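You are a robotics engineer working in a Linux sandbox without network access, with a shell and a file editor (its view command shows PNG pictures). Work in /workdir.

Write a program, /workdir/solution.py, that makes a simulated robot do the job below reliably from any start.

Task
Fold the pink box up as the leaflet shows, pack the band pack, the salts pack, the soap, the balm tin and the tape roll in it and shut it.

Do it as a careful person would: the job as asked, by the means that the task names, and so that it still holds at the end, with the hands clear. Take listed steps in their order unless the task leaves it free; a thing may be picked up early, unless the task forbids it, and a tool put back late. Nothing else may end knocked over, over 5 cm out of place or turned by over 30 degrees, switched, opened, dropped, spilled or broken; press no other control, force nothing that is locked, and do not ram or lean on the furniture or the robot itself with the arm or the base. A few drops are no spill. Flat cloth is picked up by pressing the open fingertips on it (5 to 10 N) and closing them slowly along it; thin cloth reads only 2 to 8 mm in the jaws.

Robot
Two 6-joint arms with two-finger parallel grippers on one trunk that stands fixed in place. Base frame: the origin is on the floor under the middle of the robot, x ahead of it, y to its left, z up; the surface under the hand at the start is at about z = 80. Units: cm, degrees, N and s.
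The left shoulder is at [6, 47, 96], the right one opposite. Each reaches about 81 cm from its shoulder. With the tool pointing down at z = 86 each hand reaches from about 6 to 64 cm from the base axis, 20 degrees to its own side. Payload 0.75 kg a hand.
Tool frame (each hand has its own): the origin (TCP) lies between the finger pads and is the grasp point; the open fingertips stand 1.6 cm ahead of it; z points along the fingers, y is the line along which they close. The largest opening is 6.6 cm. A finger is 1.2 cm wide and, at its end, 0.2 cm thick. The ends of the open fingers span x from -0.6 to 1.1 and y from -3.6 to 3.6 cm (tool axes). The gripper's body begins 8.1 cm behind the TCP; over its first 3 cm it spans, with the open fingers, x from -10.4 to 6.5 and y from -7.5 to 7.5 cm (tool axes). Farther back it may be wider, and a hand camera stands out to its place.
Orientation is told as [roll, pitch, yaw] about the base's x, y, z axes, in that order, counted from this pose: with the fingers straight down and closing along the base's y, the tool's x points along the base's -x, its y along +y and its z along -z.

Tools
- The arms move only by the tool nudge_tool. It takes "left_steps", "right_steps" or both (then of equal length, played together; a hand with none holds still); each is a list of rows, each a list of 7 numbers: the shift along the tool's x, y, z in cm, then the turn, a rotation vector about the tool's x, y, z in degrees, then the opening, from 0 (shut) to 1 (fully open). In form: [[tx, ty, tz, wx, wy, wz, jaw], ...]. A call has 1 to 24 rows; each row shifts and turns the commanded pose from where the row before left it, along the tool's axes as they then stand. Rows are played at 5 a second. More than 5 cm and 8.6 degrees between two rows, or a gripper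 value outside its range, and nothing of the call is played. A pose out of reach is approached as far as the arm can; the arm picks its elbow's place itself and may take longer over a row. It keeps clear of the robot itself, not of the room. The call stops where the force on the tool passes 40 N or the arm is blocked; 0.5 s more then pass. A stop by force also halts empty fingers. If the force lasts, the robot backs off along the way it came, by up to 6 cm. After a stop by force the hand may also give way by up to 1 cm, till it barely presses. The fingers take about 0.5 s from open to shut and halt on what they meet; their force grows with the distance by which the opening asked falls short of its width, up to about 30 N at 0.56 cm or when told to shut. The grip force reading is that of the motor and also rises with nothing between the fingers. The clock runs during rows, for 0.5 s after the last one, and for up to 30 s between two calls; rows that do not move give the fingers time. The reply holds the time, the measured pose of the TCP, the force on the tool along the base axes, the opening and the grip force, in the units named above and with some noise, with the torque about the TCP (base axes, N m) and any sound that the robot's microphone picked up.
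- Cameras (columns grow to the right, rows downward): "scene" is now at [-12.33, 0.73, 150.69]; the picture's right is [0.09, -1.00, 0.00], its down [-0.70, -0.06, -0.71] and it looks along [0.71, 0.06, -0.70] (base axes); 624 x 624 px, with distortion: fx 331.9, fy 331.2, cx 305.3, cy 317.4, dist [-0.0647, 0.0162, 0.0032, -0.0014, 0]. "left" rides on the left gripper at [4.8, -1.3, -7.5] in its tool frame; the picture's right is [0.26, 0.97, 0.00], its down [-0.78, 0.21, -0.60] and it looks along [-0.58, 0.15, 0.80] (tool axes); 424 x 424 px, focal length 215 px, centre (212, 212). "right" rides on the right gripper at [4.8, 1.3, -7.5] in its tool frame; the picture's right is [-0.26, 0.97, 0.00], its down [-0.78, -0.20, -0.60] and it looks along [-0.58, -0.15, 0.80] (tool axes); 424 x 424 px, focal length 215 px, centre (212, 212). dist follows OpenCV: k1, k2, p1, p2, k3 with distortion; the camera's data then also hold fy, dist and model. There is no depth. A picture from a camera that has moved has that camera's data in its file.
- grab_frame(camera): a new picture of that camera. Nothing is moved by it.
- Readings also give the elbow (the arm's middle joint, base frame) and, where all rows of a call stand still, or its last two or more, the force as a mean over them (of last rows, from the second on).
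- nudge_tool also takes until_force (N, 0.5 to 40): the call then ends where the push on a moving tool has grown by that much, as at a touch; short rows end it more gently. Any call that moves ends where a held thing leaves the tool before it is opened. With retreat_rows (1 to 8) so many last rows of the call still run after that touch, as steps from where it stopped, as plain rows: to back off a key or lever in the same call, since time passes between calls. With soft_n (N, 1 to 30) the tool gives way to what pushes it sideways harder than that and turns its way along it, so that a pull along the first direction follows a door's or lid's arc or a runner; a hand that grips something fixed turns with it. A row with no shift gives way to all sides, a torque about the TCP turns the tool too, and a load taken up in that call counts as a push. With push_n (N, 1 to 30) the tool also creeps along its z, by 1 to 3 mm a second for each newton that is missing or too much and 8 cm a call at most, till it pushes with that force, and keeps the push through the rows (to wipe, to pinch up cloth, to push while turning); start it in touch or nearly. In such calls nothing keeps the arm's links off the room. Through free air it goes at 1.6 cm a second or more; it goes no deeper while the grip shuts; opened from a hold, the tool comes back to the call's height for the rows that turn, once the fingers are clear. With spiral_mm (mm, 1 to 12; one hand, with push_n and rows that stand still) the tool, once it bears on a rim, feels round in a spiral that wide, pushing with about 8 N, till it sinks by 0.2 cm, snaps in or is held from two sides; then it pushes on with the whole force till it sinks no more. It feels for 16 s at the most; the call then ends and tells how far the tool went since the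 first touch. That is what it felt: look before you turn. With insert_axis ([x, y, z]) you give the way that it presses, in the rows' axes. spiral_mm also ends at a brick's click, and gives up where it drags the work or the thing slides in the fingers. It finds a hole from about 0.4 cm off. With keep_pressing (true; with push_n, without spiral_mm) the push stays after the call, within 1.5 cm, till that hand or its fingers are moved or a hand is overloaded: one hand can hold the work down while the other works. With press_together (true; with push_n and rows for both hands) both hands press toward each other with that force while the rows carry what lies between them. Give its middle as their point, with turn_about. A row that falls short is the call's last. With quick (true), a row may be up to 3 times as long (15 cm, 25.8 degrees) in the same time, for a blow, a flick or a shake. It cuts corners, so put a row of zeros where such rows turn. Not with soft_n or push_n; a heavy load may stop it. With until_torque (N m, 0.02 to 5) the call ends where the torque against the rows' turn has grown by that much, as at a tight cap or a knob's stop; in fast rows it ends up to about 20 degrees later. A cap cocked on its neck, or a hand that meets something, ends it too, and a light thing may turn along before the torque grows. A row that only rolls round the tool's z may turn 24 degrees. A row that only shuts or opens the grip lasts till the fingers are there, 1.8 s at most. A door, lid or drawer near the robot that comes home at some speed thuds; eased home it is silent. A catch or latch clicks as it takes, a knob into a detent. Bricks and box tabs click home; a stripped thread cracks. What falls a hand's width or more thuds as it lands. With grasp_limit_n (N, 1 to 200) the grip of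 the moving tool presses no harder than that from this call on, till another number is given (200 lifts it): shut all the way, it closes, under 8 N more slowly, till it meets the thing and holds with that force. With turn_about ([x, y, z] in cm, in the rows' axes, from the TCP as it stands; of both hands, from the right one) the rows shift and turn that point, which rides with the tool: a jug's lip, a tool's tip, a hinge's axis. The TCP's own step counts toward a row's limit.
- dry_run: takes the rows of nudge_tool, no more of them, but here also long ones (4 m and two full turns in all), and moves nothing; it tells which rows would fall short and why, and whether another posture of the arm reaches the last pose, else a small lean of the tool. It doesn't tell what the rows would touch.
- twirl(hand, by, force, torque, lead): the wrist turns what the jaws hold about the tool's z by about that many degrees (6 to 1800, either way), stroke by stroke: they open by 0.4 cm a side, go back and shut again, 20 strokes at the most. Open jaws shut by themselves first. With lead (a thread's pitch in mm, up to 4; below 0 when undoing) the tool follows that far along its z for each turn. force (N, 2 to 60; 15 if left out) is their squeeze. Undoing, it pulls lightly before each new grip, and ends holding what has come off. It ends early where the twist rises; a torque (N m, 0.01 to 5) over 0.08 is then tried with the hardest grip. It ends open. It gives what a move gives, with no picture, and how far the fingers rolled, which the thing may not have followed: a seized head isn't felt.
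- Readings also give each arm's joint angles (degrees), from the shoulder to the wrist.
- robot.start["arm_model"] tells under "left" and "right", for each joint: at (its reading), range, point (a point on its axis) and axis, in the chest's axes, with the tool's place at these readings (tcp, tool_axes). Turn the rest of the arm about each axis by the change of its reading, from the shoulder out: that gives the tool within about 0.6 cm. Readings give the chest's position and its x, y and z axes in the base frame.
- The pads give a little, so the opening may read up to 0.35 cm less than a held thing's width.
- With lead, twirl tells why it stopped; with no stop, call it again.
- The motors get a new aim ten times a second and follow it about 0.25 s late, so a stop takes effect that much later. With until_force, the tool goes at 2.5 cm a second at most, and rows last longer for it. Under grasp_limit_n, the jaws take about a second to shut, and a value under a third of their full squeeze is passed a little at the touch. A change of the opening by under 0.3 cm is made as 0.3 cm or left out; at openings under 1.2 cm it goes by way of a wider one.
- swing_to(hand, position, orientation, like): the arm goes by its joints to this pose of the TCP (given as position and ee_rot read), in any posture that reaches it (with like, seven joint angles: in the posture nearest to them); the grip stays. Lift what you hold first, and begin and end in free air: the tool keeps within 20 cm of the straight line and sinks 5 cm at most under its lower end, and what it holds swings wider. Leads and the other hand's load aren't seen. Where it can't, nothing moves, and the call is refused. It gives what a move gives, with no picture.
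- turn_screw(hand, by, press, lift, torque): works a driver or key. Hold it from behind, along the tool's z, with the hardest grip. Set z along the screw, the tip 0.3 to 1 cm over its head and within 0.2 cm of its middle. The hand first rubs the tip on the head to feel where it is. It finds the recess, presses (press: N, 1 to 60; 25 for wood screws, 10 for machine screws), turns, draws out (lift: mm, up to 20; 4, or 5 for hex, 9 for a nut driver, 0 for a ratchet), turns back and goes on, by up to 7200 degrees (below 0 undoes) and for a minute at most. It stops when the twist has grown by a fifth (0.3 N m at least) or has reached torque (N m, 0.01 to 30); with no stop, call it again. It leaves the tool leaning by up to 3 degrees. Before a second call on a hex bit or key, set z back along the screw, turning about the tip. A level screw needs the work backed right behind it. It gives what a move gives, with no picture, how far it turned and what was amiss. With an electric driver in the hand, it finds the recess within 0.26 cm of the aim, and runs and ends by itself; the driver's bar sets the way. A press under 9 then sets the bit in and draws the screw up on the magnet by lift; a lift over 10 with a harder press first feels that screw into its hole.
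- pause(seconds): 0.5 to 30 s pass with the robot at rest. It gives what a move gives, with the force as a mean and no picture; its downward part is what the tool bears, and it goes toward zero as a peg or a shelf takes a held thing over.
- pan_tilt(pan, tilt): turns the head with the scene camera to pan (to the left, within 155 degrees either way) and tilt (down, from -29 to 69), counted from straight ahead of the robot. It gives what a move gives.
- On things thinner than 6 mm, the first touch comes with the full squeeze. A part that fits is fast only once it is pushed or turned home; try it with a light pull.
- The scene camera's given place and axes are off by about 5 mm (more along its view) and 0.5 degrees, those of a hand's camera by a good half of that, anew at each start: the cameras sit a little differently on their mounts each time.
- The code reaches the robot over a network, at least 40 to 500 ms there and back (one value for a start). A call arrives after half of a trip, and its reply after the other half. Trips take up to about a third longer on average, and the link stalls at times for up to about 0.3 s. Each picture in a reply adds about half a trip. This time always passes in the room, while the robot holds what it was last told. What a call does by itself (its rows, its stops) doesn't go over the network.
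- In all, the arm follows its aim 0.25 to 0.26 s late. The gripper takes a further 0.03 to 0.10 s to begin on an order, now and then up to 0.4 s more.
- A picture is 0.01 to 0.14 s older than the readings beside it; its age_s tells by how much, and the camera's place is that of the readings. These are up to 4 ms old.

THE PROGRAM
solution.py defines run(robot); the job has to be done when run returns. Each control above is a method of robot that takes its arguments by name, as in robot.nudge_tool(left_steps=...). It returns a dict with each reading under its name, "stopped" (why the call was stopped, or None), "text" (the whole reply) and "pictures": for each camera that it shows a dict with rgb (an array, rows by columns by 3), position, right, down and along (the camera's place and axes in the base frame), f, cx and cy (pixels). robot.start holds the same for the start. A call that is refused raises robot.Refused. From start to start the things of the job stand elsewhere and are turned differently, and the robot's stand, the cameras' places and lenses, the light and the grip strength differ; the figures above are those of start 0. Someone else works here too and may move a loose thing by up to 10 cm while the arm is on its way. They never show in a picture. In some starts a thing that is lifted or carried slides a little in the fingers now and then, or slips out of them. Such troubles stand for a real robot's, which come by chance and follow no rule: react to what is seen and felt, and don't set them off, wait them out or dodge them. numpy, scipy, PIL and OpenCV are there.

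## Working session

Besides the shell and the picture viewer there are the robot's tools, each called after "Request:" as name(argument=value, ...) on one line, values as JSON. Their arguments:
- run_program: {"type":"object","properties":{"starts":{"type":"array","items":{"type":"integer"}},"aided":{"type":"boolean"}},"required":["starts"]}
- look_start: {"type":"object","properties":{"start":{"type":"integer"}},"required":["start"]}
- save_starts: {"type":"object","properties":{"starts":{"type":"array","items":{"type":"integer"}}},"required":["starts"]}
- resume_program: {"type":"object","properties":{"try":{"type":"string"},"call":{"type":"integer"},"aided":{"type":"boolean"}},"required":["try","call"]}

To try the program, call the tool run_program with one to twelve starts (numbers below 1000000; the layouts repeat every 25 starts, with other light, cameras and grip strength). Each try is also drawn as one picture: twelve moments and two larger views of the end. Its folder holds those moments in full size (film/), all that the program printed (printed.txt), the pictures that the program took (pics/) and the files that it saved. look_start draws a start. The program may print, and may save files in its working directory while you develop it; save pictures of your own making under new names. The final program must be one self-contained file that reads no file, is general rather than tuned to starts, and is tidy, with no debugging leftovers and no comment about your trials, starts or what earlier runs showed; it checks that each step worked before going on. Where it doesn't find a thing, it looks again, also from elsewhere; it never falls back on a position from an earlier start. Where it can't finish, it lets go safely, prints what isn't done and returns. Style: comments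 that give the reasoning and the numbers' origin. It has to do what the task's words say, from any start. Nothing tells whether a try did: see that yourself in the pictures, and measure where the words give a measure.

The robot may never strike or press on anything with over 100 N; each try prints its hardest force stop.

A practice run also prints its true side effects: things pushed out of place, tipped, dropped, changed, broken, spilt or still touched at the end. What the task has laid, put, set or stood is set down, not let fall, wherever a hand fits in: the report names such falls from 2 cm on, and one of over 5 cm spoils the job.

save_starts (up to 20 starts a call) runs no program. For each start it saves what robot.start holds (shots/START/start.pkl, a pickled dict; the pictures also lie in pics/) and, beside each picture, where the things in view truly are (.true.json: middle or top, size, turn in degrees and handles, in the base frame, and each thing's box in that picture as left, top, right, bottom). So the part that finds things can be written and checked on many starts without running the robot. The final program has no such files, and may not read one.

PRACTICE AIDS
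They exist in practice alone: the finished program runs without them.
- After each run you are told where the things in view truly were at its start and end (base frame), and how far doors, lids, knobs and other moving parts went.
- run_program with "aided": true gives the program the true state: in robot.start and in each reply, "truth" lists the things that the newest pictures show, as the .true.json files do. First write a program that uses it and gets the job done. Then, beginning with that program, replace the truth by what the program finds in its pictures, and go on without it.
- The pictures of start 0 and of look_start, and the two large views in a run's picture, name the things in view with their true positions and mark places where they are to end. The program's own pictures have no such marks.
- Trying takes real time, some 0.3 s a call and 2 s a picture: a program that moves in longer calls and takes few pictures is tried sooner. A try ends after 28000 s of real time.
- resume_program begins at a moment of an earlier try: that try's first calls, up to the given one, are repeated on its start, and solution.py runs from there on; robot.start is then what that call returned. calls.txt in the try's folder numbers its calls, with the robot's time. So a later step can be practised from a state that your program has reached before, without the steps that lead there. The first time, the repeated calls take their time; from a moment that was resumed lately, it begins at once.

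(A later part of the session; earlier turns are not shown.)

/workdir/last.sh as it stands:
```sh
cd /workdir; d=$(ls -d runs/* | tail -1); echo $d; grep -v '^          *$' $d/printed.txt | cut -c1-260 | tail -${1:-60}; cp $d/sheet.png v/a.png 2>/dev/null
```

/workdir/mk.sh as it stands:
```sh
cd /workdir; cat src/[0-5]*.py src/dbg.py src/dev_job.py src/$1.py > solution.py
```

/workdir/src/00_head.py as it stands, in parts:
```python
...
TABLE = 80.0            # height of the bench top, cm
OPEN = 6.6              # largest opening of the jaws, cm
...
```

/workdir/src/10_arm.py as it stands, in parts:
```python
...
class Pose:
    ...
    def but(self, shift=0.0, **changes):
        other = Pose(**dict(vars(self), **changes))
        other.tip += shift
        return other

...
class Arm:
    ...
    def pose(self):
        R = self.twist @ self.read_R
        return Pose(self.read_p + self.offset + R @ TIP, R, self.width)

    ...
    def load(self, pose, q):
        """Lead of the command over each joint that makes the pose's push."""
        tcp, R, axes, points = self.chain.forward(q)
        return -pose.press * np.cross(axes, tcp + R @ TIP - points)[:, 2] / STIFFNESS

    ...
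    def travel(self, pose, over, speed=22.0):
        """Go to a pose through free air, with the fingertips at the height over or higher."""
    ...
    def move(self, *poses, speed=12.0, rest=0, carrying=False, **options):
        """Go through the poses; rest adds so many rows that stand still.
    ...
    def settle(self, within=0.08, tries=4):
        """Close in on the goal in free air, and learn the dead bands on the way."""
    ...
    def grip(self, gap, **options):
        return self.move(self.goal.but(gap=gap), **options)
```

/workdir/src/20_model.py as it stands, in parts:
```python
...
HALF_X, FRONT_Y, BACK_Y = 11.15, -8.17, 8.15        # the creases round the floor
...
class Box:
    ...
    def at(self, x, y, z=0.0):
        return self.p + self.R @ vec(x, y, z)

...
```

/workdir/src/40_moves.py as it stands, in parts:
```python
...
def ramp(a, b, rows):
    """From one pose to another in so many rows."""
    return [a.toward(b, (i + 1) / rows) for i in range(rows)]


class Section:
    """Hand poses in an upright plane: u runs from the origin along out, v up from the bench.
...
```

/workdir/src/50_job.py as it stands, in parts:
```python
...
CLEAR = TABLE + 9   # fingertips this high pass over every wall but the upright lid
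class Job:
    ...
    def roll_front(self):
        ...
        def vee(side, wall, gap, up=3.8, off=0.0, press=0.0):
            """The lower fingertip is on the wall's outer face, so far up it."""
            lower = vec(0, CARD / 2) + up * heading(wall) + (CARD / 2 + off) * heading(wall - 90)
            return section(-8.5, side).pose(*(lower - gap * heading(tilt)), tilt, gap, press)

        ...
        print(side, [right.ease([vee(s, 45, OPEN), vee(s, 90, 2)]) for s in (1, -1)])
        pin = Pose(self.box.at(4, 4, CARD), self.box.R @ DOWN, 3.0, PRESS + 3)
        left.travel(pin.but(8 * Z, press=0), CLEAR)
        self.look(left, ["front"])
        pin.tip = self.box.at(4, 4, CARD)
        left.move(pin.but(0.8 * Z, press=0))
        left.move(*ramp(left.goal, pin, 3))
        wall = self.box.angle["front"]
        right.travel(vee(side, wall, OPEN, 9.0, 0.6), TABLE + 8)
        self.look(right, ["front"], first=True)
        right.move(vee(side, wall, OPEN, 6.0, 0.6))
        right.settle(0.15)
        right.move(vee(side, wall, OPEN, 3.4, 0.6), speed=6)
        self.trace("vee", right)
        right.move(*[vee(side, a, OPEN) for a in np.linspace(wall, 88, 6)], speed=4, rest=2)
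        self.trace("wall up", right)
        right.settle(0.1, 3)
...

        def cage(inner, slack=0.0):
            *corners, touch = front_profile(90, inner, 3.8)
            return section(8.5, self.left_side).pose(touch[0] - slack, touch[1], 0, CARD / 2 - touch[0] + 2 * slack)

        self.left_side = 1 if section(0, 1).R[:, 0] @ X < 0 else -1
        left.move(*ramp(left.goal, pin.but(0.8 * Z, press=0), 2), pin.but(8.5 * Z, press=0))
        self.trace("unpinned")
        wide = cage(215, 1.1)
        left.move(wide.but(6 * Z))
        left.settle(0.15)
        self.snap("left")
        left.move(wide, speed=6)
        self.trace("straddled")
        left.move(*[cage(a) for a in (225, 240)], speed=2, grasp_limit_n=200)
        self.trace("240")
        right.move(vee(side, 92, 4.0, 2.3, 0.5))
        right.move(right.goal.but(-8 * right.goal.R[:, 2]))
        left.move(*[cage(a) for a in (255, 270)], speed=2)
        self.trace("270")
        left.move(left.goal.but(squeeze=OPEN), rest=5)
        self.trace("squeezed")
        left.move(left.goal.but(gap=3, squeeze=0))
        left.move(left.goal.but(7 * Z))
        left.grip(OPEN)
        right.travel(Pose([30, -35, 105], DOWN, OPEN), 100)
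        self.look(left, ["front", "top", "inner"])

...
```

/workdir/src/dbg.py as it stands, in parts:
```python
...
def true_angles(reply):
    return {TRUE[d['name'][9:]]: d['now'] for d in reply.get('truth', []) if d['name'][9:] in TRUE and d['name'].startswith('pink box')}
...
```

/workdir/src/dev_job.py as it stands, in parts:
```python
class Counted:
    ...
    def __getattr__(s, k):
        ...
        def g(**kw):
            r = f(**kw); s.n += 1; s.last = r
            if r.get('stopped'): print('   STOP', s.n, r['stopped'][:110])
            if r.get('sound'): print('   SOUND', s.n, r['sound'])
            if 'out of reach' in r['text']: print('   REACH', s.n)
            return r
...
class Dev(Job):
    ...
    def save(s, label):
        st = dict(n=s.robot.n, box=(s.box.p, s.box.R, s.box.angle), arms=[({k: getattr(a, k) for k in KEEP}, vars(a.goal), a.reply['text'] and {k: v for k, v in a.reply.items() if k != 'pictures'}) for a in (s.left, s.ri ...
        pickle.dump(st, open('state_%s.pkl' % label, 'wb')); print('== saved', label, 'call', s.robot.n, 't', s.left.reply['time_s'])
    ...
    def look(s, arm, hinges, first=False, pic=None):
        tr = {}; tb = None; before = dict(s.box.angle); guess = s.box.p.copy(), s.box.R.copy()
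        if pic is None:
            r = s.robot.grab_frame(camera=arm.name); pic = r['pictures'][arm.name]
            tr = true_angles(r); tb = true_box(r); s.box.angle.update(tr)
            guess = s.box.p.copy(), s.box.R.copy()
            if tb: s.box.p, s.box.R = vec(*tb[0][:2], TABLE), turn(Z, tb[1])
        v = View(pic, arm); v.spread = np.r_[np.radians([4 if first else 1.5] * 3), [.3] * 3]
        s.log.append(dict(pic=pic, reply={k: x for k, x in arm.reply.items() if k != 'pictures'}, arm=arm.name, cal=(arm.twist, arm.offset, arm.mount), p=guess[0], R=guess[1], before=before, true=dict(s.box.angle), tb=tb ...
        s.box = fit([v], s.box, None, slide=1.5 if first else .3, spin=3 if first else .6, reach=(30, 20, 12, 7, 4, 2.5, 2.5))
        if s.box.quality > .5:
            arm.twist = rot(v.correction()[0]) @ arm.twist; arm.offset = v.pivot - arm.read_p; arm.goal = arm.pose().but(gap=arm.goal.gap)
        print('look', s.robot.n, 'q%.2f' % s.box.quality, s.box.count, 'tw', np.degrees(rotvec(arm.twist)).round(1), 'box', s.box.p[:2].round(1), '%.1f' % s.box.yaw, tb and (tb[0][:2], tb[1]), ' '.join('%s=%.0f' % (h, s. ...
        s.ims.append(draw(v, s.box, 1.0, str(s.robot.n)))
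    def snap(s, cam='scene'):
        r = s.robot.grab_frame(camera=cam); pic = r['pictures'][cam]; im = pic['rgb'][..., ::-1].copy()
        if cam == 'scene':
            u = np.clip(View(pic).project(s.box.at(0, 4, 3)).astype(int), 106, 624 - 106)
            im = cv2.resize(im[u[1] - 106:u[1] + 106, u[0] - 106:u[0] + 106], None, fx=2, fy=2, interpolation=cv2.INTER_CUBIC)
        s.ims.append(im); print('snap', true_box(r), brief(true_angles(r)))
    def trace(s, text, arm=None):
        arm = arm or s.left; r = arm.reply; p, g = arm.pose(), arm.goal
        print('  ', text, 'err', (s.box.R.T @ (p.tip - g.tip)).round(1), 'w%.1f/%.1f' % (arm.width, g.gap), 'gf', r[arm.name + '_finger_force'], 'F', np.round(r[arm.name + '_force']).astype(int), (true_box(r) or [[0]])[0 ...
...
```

```bash
cd /workdir; sh last.sh 40
```

```text
runs/033_start16
-1 [np.float64(14.948383656308096), np.float64(15.640951106458353)]
look 262 q0.86 60 tw [-1.8  0.8  4.6] box [39.6 23.2] 2.1 ([39.6, 23.2], 2.0) front=42
look 267 q0.83 74 tw [-1.7 -1.3  1.9] box [39.5 24. ] 0.3 ([39.7, 23.3], 2.0) front=42
   vee err [ 0.3  0.2 -0.7] w6.6/6.6 gf 0.0 F [ -7 -13   1] [39.7, 23.3] front=45 top=82
   wall up err [ 0.2 -0.2 -1.1] w6.6/6.6 gf 0.4 F [-10 -24   3] [39.7, 23.5] frontE-=91 top=82 front=90 frontE+=90
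   settled err [ 0.3  0.3 -0. ] w6.6/6.6 gf 0.6 F [  0  -7 -11] [39.6, 23.9] frontE-=90 top=82 front=90 frontE+=90
snap ([39.6, 23.9, 80.1], -1.0, 0) frontE-=90 backE+=73 side+=90 side-=89 top=82 inner=2 front=90 frontE+=90
   2.2 err [0.4 0.3 1.4] w2.1/2.2 gf 0.1 F [ -3 -18  21] [39.6, 24.2] frontE-=99 top=107 front=60 frontE+=98
   half over err [0.4 0.4 1.4] w1.6/1.8 gf 0.2 F [ 7  3 28] [39.6, 24.2] frontE-=104 top=107 front=62 frontE+=103
snap ([39.6, 24.2, 80.1], -3.0, 0) frontE-=104 backE+=73 side+=90 top=107 front=62 side-=90 frontE+=103
== saved half call 283 t 505.7
   unpinned err [ 0.  -0.1 -0.1] w3.0/3.0 gf 0.0 F [ 0  1 -6] [39.6, 24.2] frontE-=104 top=107 front=62 frontE+=103
snap ([39.6, 24.2, 80.1], -3.0, 0) frontE-=102 top=107 front=62 side+=90 side-=90 backE+=73 backE-=74
   straddled err [-0.   0.1  1.6] w6.0/6.1 gf 0.1 F [-5  2 28] [39.6, 24.2] frontE-=98 inner=-5 top=111 front=61
   240 err [ 0.2 -0.8  2.9] w3.0/2.8 gf 5.8 F [-20  12  27] [39.9, 24.5] frontE-=89 inner=-2 top=109 front=60 back=-2
   270 err [0.6 0.2 1.3] w2.4/1.0 gf 29.1 F [-11  11  12] [40.7, 26.8] side+=85 top=106 front=46 back=-2
   squeezed err [0.6 0.1 1.3] w2.3/1.0 gf 27.9 F [ 7 -3 21] [40.6, 26.7] side+=85 top=106 front=46 back=-2
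look 302 q0.89 31 tw [-1.8  0.9  4. ] box [41.2 27.7] -11.9 ([41.2, 27.8], -12.0) front=40 top=82 inner=-0
snap ([41.2, 27.8, 80.2], -12.0, 0) frontE+=75 top=82 side+=80 front=40 frontE-=85 backE+=73 side-=89
== saved roll call 303 t 551.4
```

```bash
cd /workdir; python3 - <<'E'
s=open('src/dev_job.py').read()
s=s.replace("slide=1.5 if first else .3, spin=3 if first else .6","slide=1.5 if first and not tb else .2, spin=3 if first and not tb else .6")
open('src/dev_job.py','w').write(s)
s=open('src/50_job.py').read()
a=s.index("        right.travel(vee(side, wall, OPEN, 9.0"); b=s.index("        def cage(inner")
s=s[:a]+'''        right.travel(vee(side, wall, OPEN, 9.5, 2.6), TABLE + 8)
        self.look(right, ["front"], first=True)
        gap = 2.8
        right.move(vee(side, wall, gap, 6.5, 0.7))
        right.settle(0.2, 3)
        self.trace("ready", right)
        right.move(vee(side, wall, gap, 3.7, 0.5), speed=4)
        self.trace("vee", right)
        right.move(*[vee(side, a, gap, 3.7, -0.3 * (a > 85)) for a in np.linspace(wall, 90, 6)], speed=4, rest=2)
        self.trace("wall up", right)
        self.snap("right")
        for up in (3.0, 2.3):
            right.move(vee(side, 90, gap, up, -0.3, 3), speed=2, rest=2)
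            self.trace("half over", right)
        self.snap("right"); self.save("half")

'''+s[b:]
s=s.replace("right.move(vee(side, 92, 4.0, 2.3, 0.5))","right.move(vee(side, 90, 4.0, 2.3, 0.5))")
s=s.replace("left.move(wide, speed=6)","left.move(wide, speed=6, grasp_limit_n=12)").replace("speed=2, grasp_limit_n=200)","speed=2)").replace("left.move(left.goal.but(squeeze=OPEN), rest=5)","left.move(left.goal.but(squeeze=OPEN), rest=5, grasp_limit_n=200)")
open('src/50_job.py','w').write(s)
E
sh mk.sh x10
```

```text
(no output)
```

Request:
resume_program(try="032_start16", call=260, aided=true)

```text
start 16: the program ran to its end; ended at 555 s after 37 calls; force stops 0; side effects: none; picture: runs/034_start16/film.png
truly, at the start (base frame, cm): pink box middle [49.6, 24.3, 80.1], turned -3.0 degrees; band pack middle [48.5, -4.4, 81.5], turned -87.0 degrees; pink box inside top [49.6, 24.5, 80.3], turned -3.0 degrees; salts pack middle [41.1, -4.2, 81.6], turned -94.0 degrees; soap middle [33.8, -4.3, 81.3], turned -88.0 degrees; balm tin middle [45.0, -14.2, 81.3], turned -90.0 degrees; tape roll middle [36.5, -14.2, 81.6], turned -90.0 degrees; dark goods tray middle [41.0, -9.0, 80.5], turned -90.0 degrees; add key middle [58.1, -10.5, 85.9], slid to -0.0 (shut 0.0, open 0.2); start key middle [58.1, -14.5, 85.9], slid to -0.0 (shut 0.0, open 0.2); pink box left front ear middle [35.4, 14.3, 80.1], turned to -0.0 degrees (shut 90.0, open 0.0); pink box left side middle [36.0, 25.0, 80.1], turned to 0.0 degrees (shut 90.0, open 0.0); clear key middle [58.1, -18.5, 85.9], slid to -0.0 (shut 0.0, open 0.2); hold timer middle [57.5, -14.5, 82.9], turned -90.0 degrees; pink box left back ear middle [36.6, 35.6, 80.1], turned to 0.0 degrees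 (shut 90.0, open 0.0); strap ring middle [54.7, -24.5, 80.2], turned 0.0 degrees
truly, at the end (base frame, cm): pink box middle [39.8, 23.6, 80.2], turned 0.0 degrees; band pack middle [48.5, -4.4, 81.5], turned -87.0 degrees; pink box inside top [39.8, 23.8, 80.3], turned 0.0 degrees; salts pack middle [41.1, -4.2, 81.6], turned -94.0 degrees; soap middle [33.8, -4.3, 81.3], turned -88.0 degrees; balm tin middle [45.0, -14.2, 81.3], turned -90.0 degrees; tape roll middle [36.5, -14.2, 81.6], turned -90.0 degrees; pink box wall top middle [39.8, 15.7, 85.2], turned to 72.2 degrees (shut 90.0, open 0.0); pink box right side middle [50.9, 23.6, 82.6], turned to 90.6 degrees (shut 90.0, open 0.0); pink box inner wall middle [39.8, 16.3, 82.9], turned to 100.9 degrees (shut 90.0, open 0.0); pink box front wall middle [39.8, 15.4, 82.6], turned to 89.2 degrees (shut 90.0, open 0.0); pink box right back ear middle [48.3, 32.2, 82.6], turned to 72.9 degrees (shut 90.0, open 0.0); pink box back wall middle [39.8, 34.2, 80.2], turned to 0.0 degrees (shut 90.0, open 0.0); pink box left side middle [28.7, 23.6, 82.6], turned to 90.8 degrees (shut 90.0, open 0.0); middle bench drawer middle [50.0, 25.0, 66.8], slid to 0.0 (shut 0.0, open 36.0); pink box left back ear middle [31.3, 32.1, 82.6], turned to 74.1 degrees (shut 90.0, open 0.0)
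truly, parts that move: add key slides from 0 (shut) to 2 (open) mm: -0 at the start, -0 to -0 on the way, -0 at the end; start key slides from 0 (shut) to 2 (open) mm: -0 at the start, -0 to -0 on the way, -0 at the end; pink box left front ear turns from 90 (shut) to 0 (open) degrees: -0 at the start, -0 to 112.3 on the way, 89.6 at the end; pink box left side turns from 90 (shut) to 0 (open) degrees: 0 at the start, 0 to 90.8 on the way, 90.8 at the end; clear key slides from 0 (shut) to 2 (open) mm: -0 at the start, -0 to -0 on the way, -0 at the end; pink box left back ear turns from 90 (shut) to 0 (open) degrees: 0 at the start, 0 to 74.2 on the way, 74.1 at the end; pink box inner wall turns from 90 (shut) to 0 (open) degrees: 0.9 at the start, 0.9 to 100.9 on the way, 100.9 at the end; pink box front wall turns from 90 (shut) to 0 (open) degrees: 42.4 at the start, 42.4 to 90.5 on the way, 89.2 at the end
```

```bash
cd /workdir; sh last.sh 40
```

```text
runs/034_start16
-1 [np.float64(14.948383656308096), np.float64(15.640951106458353)]
look 262 q0.81 62 tw [-1.9  0.8  4.8] box [39.6 23.2] 2.1 ([39.6, 23.2], 2.0) front=42
look 267 q0.91 43 tw [-1.5 -1.2  2.3] box [39.7 23.4] 1.8 ([39.7, 23.3], 2.0) front=42
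   ready err [ 0.2 -0.  -0.2] w2.8/2.8 gf 0.1 F [ 7 12 -4] [39.7, 23.3] 
   vee err [0.4 0.4 1.1] w2.8/2.8 gf 0.4 F [ -9 -19  14] [39.7, 23.3] frontE-=112 top=109 front=56 frontE+=112
   wall up err [ 0.6  0.  -0.4] w2.8/2.8 gf 0.6 F [ -8 -17   3] [39.8, 23.6] frontE-=90 top=95 front=88
snap ([39.8, 23.6, 80.1], 0.0, 0) frontE-=90 backE+=73 side+=90 top=95 front=88 inner=2 side-=90 frontE+=90
   half over err [ 0.4 -0.1 -0.1] w2.9/2.8 gf 3.5 F [ 0 -4 12] [39.8, 23.6] frontE-=90 top=98 front=89 inner=9 frontE+=90
   half over err [0.4 0.1 0.5] w2.9/2.8 gf 3.3 F [ 2  1 15] [39.8, 23.6] frontE-=90 top=98 front=90 inner=11 frontE+=90
snap ([39.8, 23.6, 80.1], 0.0, 0) frontE-=90 backE+=73 side+=90 top=98 front=90 side-=90 inner=11 frontE+=90
== saved half call 277 t 505.5
   unpinned err [-0.  -0.1 -0.1] w3.0/3.0 gf 0.0 F [ 0 -1 -5] [39.8, 23.6] frontE-=90 top=99 front=90 inner=12 frontE+=90
snap ([39.8, 23.6, 80.1], 0.0, 0) frontE-=90 top=99 front=90 side-=91 inner=12 side+=91 backE+=73 backE-=74
   straddled err [-0.   0.2 -0.4] w6.2/6.1 gf 0.1 F [ 1 -2  4] [39.8, 23.6] frontE-=90 top=99 front=90 inner=12
   240 err [ 0.1 -0.  -0.1] w4.9/2.8 gf 8.1 F [-6  6  4] [40.2, 23.2] frontE-=90 top=99 front=90 inner=23
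   270 err [-0.  -0.1  0.1] w4.1/1.0 gf 10.0 F [-2  3  4] [40.0, 22.3] inner=38 front=90 top=99 frontE-=90
   squeezed err [-0.2  0.  -0.1] w1.7/1.0 gf 23.5 F [ 8 -6 -3] [39.8, 23.4] inner=93 front=89 frontE-=90
look 296 q0.79 45 tw [-1.8  0.4  3.6] box [39.8 23.6] 0.1 ([39.8, 23.6], 0.0) front=89 top=72 inner=101
snap ([39.8, 23.6, 80.2], 0.0, 0) top=72 side+=91 inner=101 front=89 backE+=73 side-=91 backE-=74
== saved roll call 297 t 545.8
```

```bash
cd /workdir; tail -12 runs/034_start16/calls.txt | cut -c1-250; ls runs/034_start16; python3 - <<'E'
import pickle
l=pickle.load(open('/workdir/runs/034_start16/log.pkl','rb'))
print(l[-1]['reply'].keys())
E
```

```text
286 536.3 s nudge_tool
287 537.3 s nudge_tool
288 538.8 s nudge_tool
289 540.8 s nudge_tool
290 542.6 s nudge_tool
291 543.5 s nudge_tool
292 544.9 s nudge_tool
293 545.8 s nudge_tool
294 551.3 s nudge_tool
295 554.3 s nudge_tool
296 554.5 s grab_frame
297 554.7 s grab_frame
calls.txt
film
film.png
log.pkl
pics
printed.txt
sheet.png
solution.py
state_half.pkl
state_roll.pkl
dict_keys(['stopped', 'text', 'time_s', 'left_position', 'left_ee_rot', 'left_force', 'left_ft_torque', 'left_grip_width', 'left_finger_force', 'left_joint angles', 'left_elbow', 'right_position', 'right_ee_rot', 'right_force', 'right_ft_torque', 'right_grip_width', 'right_finger_force', 'right_joint angles', 'right_elbow', "left joints allow a turn about the tool's z of", 'chest position', 'chest axes', 'head pan, tilt', 'stops so far', 'truth'])
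```

View /workdir/v/a.png

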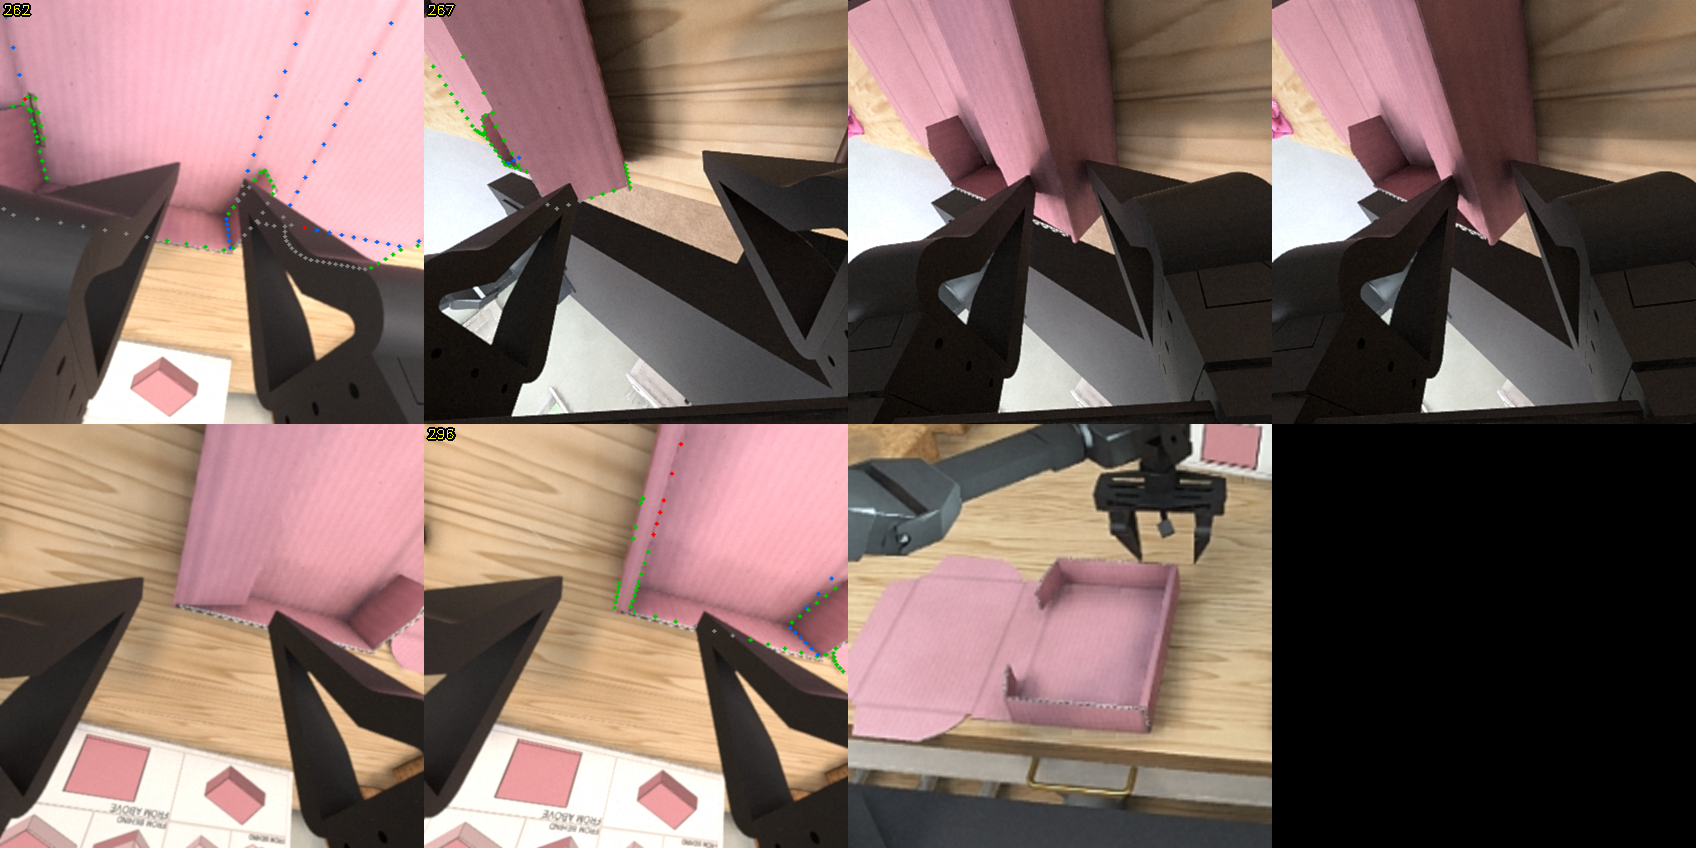

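```bash
cd /workdir
python3 - <<'E'
s=open('src/dev_job.py').read()
s=s.replace("""            if r.get('sound'): print('   SOUND', s.n, r['sound'])
""","""            for l in r['text'].split('\\n'):
                if re.search('click|thud|sound|heard|crack|microphone', l) and not l.startswith('truth'): print('   SOUND', s.n, l[:150])
""")
open('src/dev_job.py','w').write(s)
E
cat > src/x10.py <<'E'
def script(J):
    J.load('034_start16', 'roll')
    L = J.left
    def ang(t):
        a = true_angles(L.reply); print(t, 'w %.2f gf %.0f' % (L.width, L.reply['left_finger_force']), {k: a.get(k) for k in ('front', 'top', 'inner')})
    for x, v, dt in ((6, 1.0, 0), (-6, 1.0, 0), (0, 1.0, -6), (0, 3.5, 0)):
        s = Section(J.box.at(x, FRONT_Y), J.box.R @ -Y, 1)
        if s.R[:, 0] @ X > 0: s = Section(J.box.at(x, FRONT_Y), J.box.R @ -Y, -1)
        L.travel(s.pose(-2.3, 7, 0, 4), CLEAR)
        L.move(s.pose(-2.3, v, 0, 4)); L.settle(0.15, 2)
        L.move(s.pose(-0.8, v, 0, 1.0, squeeze=1), speed=3, rest=5, grasp_limit_n=200); ang('squeeze')
        if x == 6: print(L.reply['text'][:900])
        if dt: L.move(s.pose(-0.8, v, dt, 1.0, squeeze=1), speed=3, rest=2); ang('tilt')
        L.move(s.pose(-2.3, v, 0, 4), s.pose(-2.3, 7, 0, 4)); ang('free')
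    s = Section(J.box.at(6, FRONT_Y), J.box.R @ -Y, 1)
    if s.R[:, 0] @ X > 0: s = Section(J.box.at(6, FRONT_Y), J.box.R @ -Y, -1)
    L.move(s.pose(-0.4, 7, 0, 0)); L.settle(0.1, 2)
    L.move(*ramp(L.goal, s.pose(-0.4, 5.3, 0, 0, 15), 5), rest=3); ang('top pressed')
    L.move(s.pose(-0.4, 8, 0, 0)); ang('free'); L.grip(OPEN); J.snap('left'); J.save('clicked')
E
sh mk.sh x10
```

```text
(no output)
```

Request:
resume_program(try="034_start16", call=297, aided=true)

```text
start 16: the program ran to its end; ended at 594 s after 30 calls; force stops 0; side effects: none; picture: runs/035_start16/film.png
truly, at the start (base frame, cm): pink box middle [49.6, 24.3, 80.1], turned -3.0 degrees; band pack middle [48.5, -4.4, 81.5], turned -87.0 degrees; pink box inside top [49.6, 24.5, 80.3], turned -3.0 degrees; salts pack middle [41.1, -4.2, 81.6], turned -94.0 degrees; soap middle [33.8, -4.3, 81.3], turned -88.0 degrees; balm tin middle [45.0, -14.2, 81.3], turned -90.0 degrees; tape roll middle [36.5, -14.2, 81.6], turned -90.0 degrees; dark goods tray middle [41.0, -9.0, 80.5], turned -90.0 degrees; add key middle [58.1, -10.5, 85.9], slid to -0.0 (shut 0.0, open 0.2); start key middle [58.1, -14.5, 85.9], slid to -0.0 (shut 0.0, open 0.2); pink box left front ear middle [35.4, 14.3, 80.1], turned to -0.0 degrees (shut 90.0, open 0.0); pink box left side middle [36.0, 25.0, 80.1], turned to 0.0 degrees (shut 90.0, open 0.0); clear key middle [58.1, -18.5, 85.9], slid to -0.0 (shut 0.0, open 0.2); hold timer middle [57.5, -14.5, 82.9], turned -90.0 degrees; pink box left back ear middle [36.6, 35.6, 80.1], turned to 0.0 degrees (shut 90.0, open 0.0); strap ring middle [54.7, -24.5, 80.2], turned 0.0 degrees
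truly, at the end (base frame, cm): pink box middle [40.3, 23.7, 80.2], turned 0.0 degrees; band pack middle [48.5, -4.4, 81.5], turned -87.0 degrees; pink box inside top [40.3, 23.8, 80.3], turned 0.0 degrees; salts pack middle [41.1, -4.2, 81.6], turned -94.0 degrees; soap middle [33.8, -4.3, 81.3], turned -88.0 degrees; balm tin middle [45.0, -14.2, 81.3], turned -90.0 degrees; tape roll middle [36.5, -14.2, 81.6], turned -90.0 degrees; pink box wall top middle [40.3, 15.8, 85.0], turned to 95.0 degrees (shut 90.0, open 0.0); pink box front wall middle [40.3, 15.5, 82.6], turned to 89.5 degrees (shut 90.0, open 0.0); pink box inner wall middle [40.3, 16.2, 82.6], turned to 84.1 degrees (shut 90.0, open 0.0); pink box right side middle [51.4, 23.6, 82.6], turned to 90.6 degrees (shut 90.0, open 0.0); pink box right back ear middle [48.9, 32.2, 82.6], turned to 72.8 degrees (shut 90.0, open 0.0); pink box left side middle [29.2, 23.7, 82.6], turned to 90.7 degrees (shut 90.0, open 0.0); pink box back wall middle [40.4, 34.3, 80.2], turned to -0.1 degrees (shut 90.0, open 0.0); pink box left back ear middle [31.9, 32.3, 82.6], turned to 73.9 degrees (shut 90.0, open 0.0); middle bench drawer middle [50.0, 25.0, 66.8], slid to 0.0 (shut 0.0, open 36.0)
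truly, parts that move: add key slides from 0 (shut) to 2 (open) mm: -0 at the start, -0 to -0 on the way, -0 at the end; start key slides from 0 (shut) to 2 (open) mm: -0 at the start, -0 to -0 on the way, -0 at the end; pink box left front ear turns from 90 (shut) to 0 (open) degrees: -0 at the start, -0 to 112.3 on the way, 89.6 at the end; pink box left side turns from 90 (shut) to 0 (open) degrees: 0 at the start, 0 to 90.8 on the way, 90.7 at the end; clear key slides from 0 (shut) to 2 (open) mm: -0 at the start, -0 to -0 on the way, -0 at the end; pink box left back ear turns from 90 (shut) to 0 (open) degrees: 0 at the start, 0 to 74.2 on the way, 73.9 at the end; pink box inner wall turns from 90 (shut) to 0 (open) degrees: 0.9 at the start, 0.9 to 107.9 on the way, 84.1 at the end; pink box front wall turns from 90 (shut) to 0 (open) degrees: 42.4 at the start, 42.4 to 90.5 on the way, 89.5 at the end
```

```bash
cd /workdir; sh last.sh 50
```

```text
runs/035_start16
squeeze w 0.81 gf 30 {'front': 89.9, 'top': 72.3, 'inner': 107.9}
time_s: 560.9
left_position: [46.43, 15.65, 82.66]
left_ee_rot: [1.8, -0.5, -3.7]
left_force: [-9.1, 8.4, 4.4]
left_mean force: [-9.21, 8.68, 3.93]
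left_ft_torque: [-0.2, -0.22, -0.03]
left_grip_width: 0.81
left_finger_force: 30.1
left_joint angles: [38.5, 40.5, 0.0, 73.7, -1.9, 66.4, 35.5]
left_elbow: [24.8, 32.11, 114.9]
right_position: [30.04, -34.81, 106.47]
right_ee_rot: [1.7, 1.6, -2.2]
right_force: [8.3, 4.0, 2.7]
right_mean force: [7.44, 4.5, 2.43]
right_ft_torque: [0.14, -0.19, 0.02]
right_grip_width: 6.41
right_finger_force: 0.3
right_joint angles: [25.2, -16.5, 0.0, 106.5, 2.3, 90.7, 27.3]
right_elbow: [3.51, -48.2, 126.49]
left joints allow a turn about the tool's z of: [210.0, -140.0]
chest position: [-0.01, -0.01, 95.99]
chest axes: [[1.0, 0.0, 0.0001], [0.0, 1.0, 0.0], [-0.0001, 0.0, 1.0]]
head pan, tilt: [5.7, 45.9]
stops so far: 1, the hardest at 50 N
   SOUND 303 heard: click, click
free w 4.03 gf 0 {'front': 89.5, 'top': 83.5, 'inner': 95.6}
squeeze w 0.84 gf 30 {'front': 89.5, 'top': 85.1, 'inner': 95.5}
free w 4.03 gf 0 {'front': 89.4, 'top': 85.5, 'inner': 93.6}
squeeze w 0.84 gf 30 {'front': 89.5, 'top': 86.6, 'inner': 94.0}
tilt w 0.84 gf 30 {'front': 89.5, 'top': 86.6, 'inner': 94.0}
free w 4.03 gf 0 {'front': 89.4, 'top': 87.0, 'inner': 92.2}
squeeze w 0.87 gf 29 {'front': 89.5, 'top': 87.8, 'inner': 92.7}
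free w 3.95 gf 0 {'front': 89.4, 'top': 88.2, 'inner': 90.9}
top pressed w 0.00 gf 22 {'front': 89.5, 'top': 95.0, 'inner': 84.1}
free w 0.00 gf 23 {'front': 89.5, 'top': 95.0, 'inner': 84.1}
snap ([40.3, 23.7, 80.2], 0.0, 0) top=95 front=90 inner=84 side+=91 backE+=73 side-=91 backE-=74
== saved clicked call 327 t 593.3
```

```bash
cd /workdir && ls && wc -l src/*
```

```text
dev.py
f.py
geo.py
idn.py
last.sh
lastn.sh
lay.py
mk.sh
mont.py
pics
plot.py
rect.py
rect2.py
runs
shots
solution.py
src
start0
t1.py
v
   59 src/00_head.py
  252 src/10_arm.py
  108 src/20_model.py
  313 src/30_vision.py
   98 src/40_moves.py
  271 src/50_job.py
   22 src/dbg.py
   73 src/dev_job.py
   20 src/e1.py
   19 src/e2.py
   23 src/e3.py
   58 src/exp_base.py
   46 src/kin.py
   33 src/lib0.py
   24 src/x1.py
   19 src/x10.py
   45 src/x2.py
   34 src/x3.py
   12 src/x4.py
    6 src/x5.py
   25 src/x6.py
   19 src/x7.py
   36 src/x8.py
   11 src/x9.py
 1626 total
```

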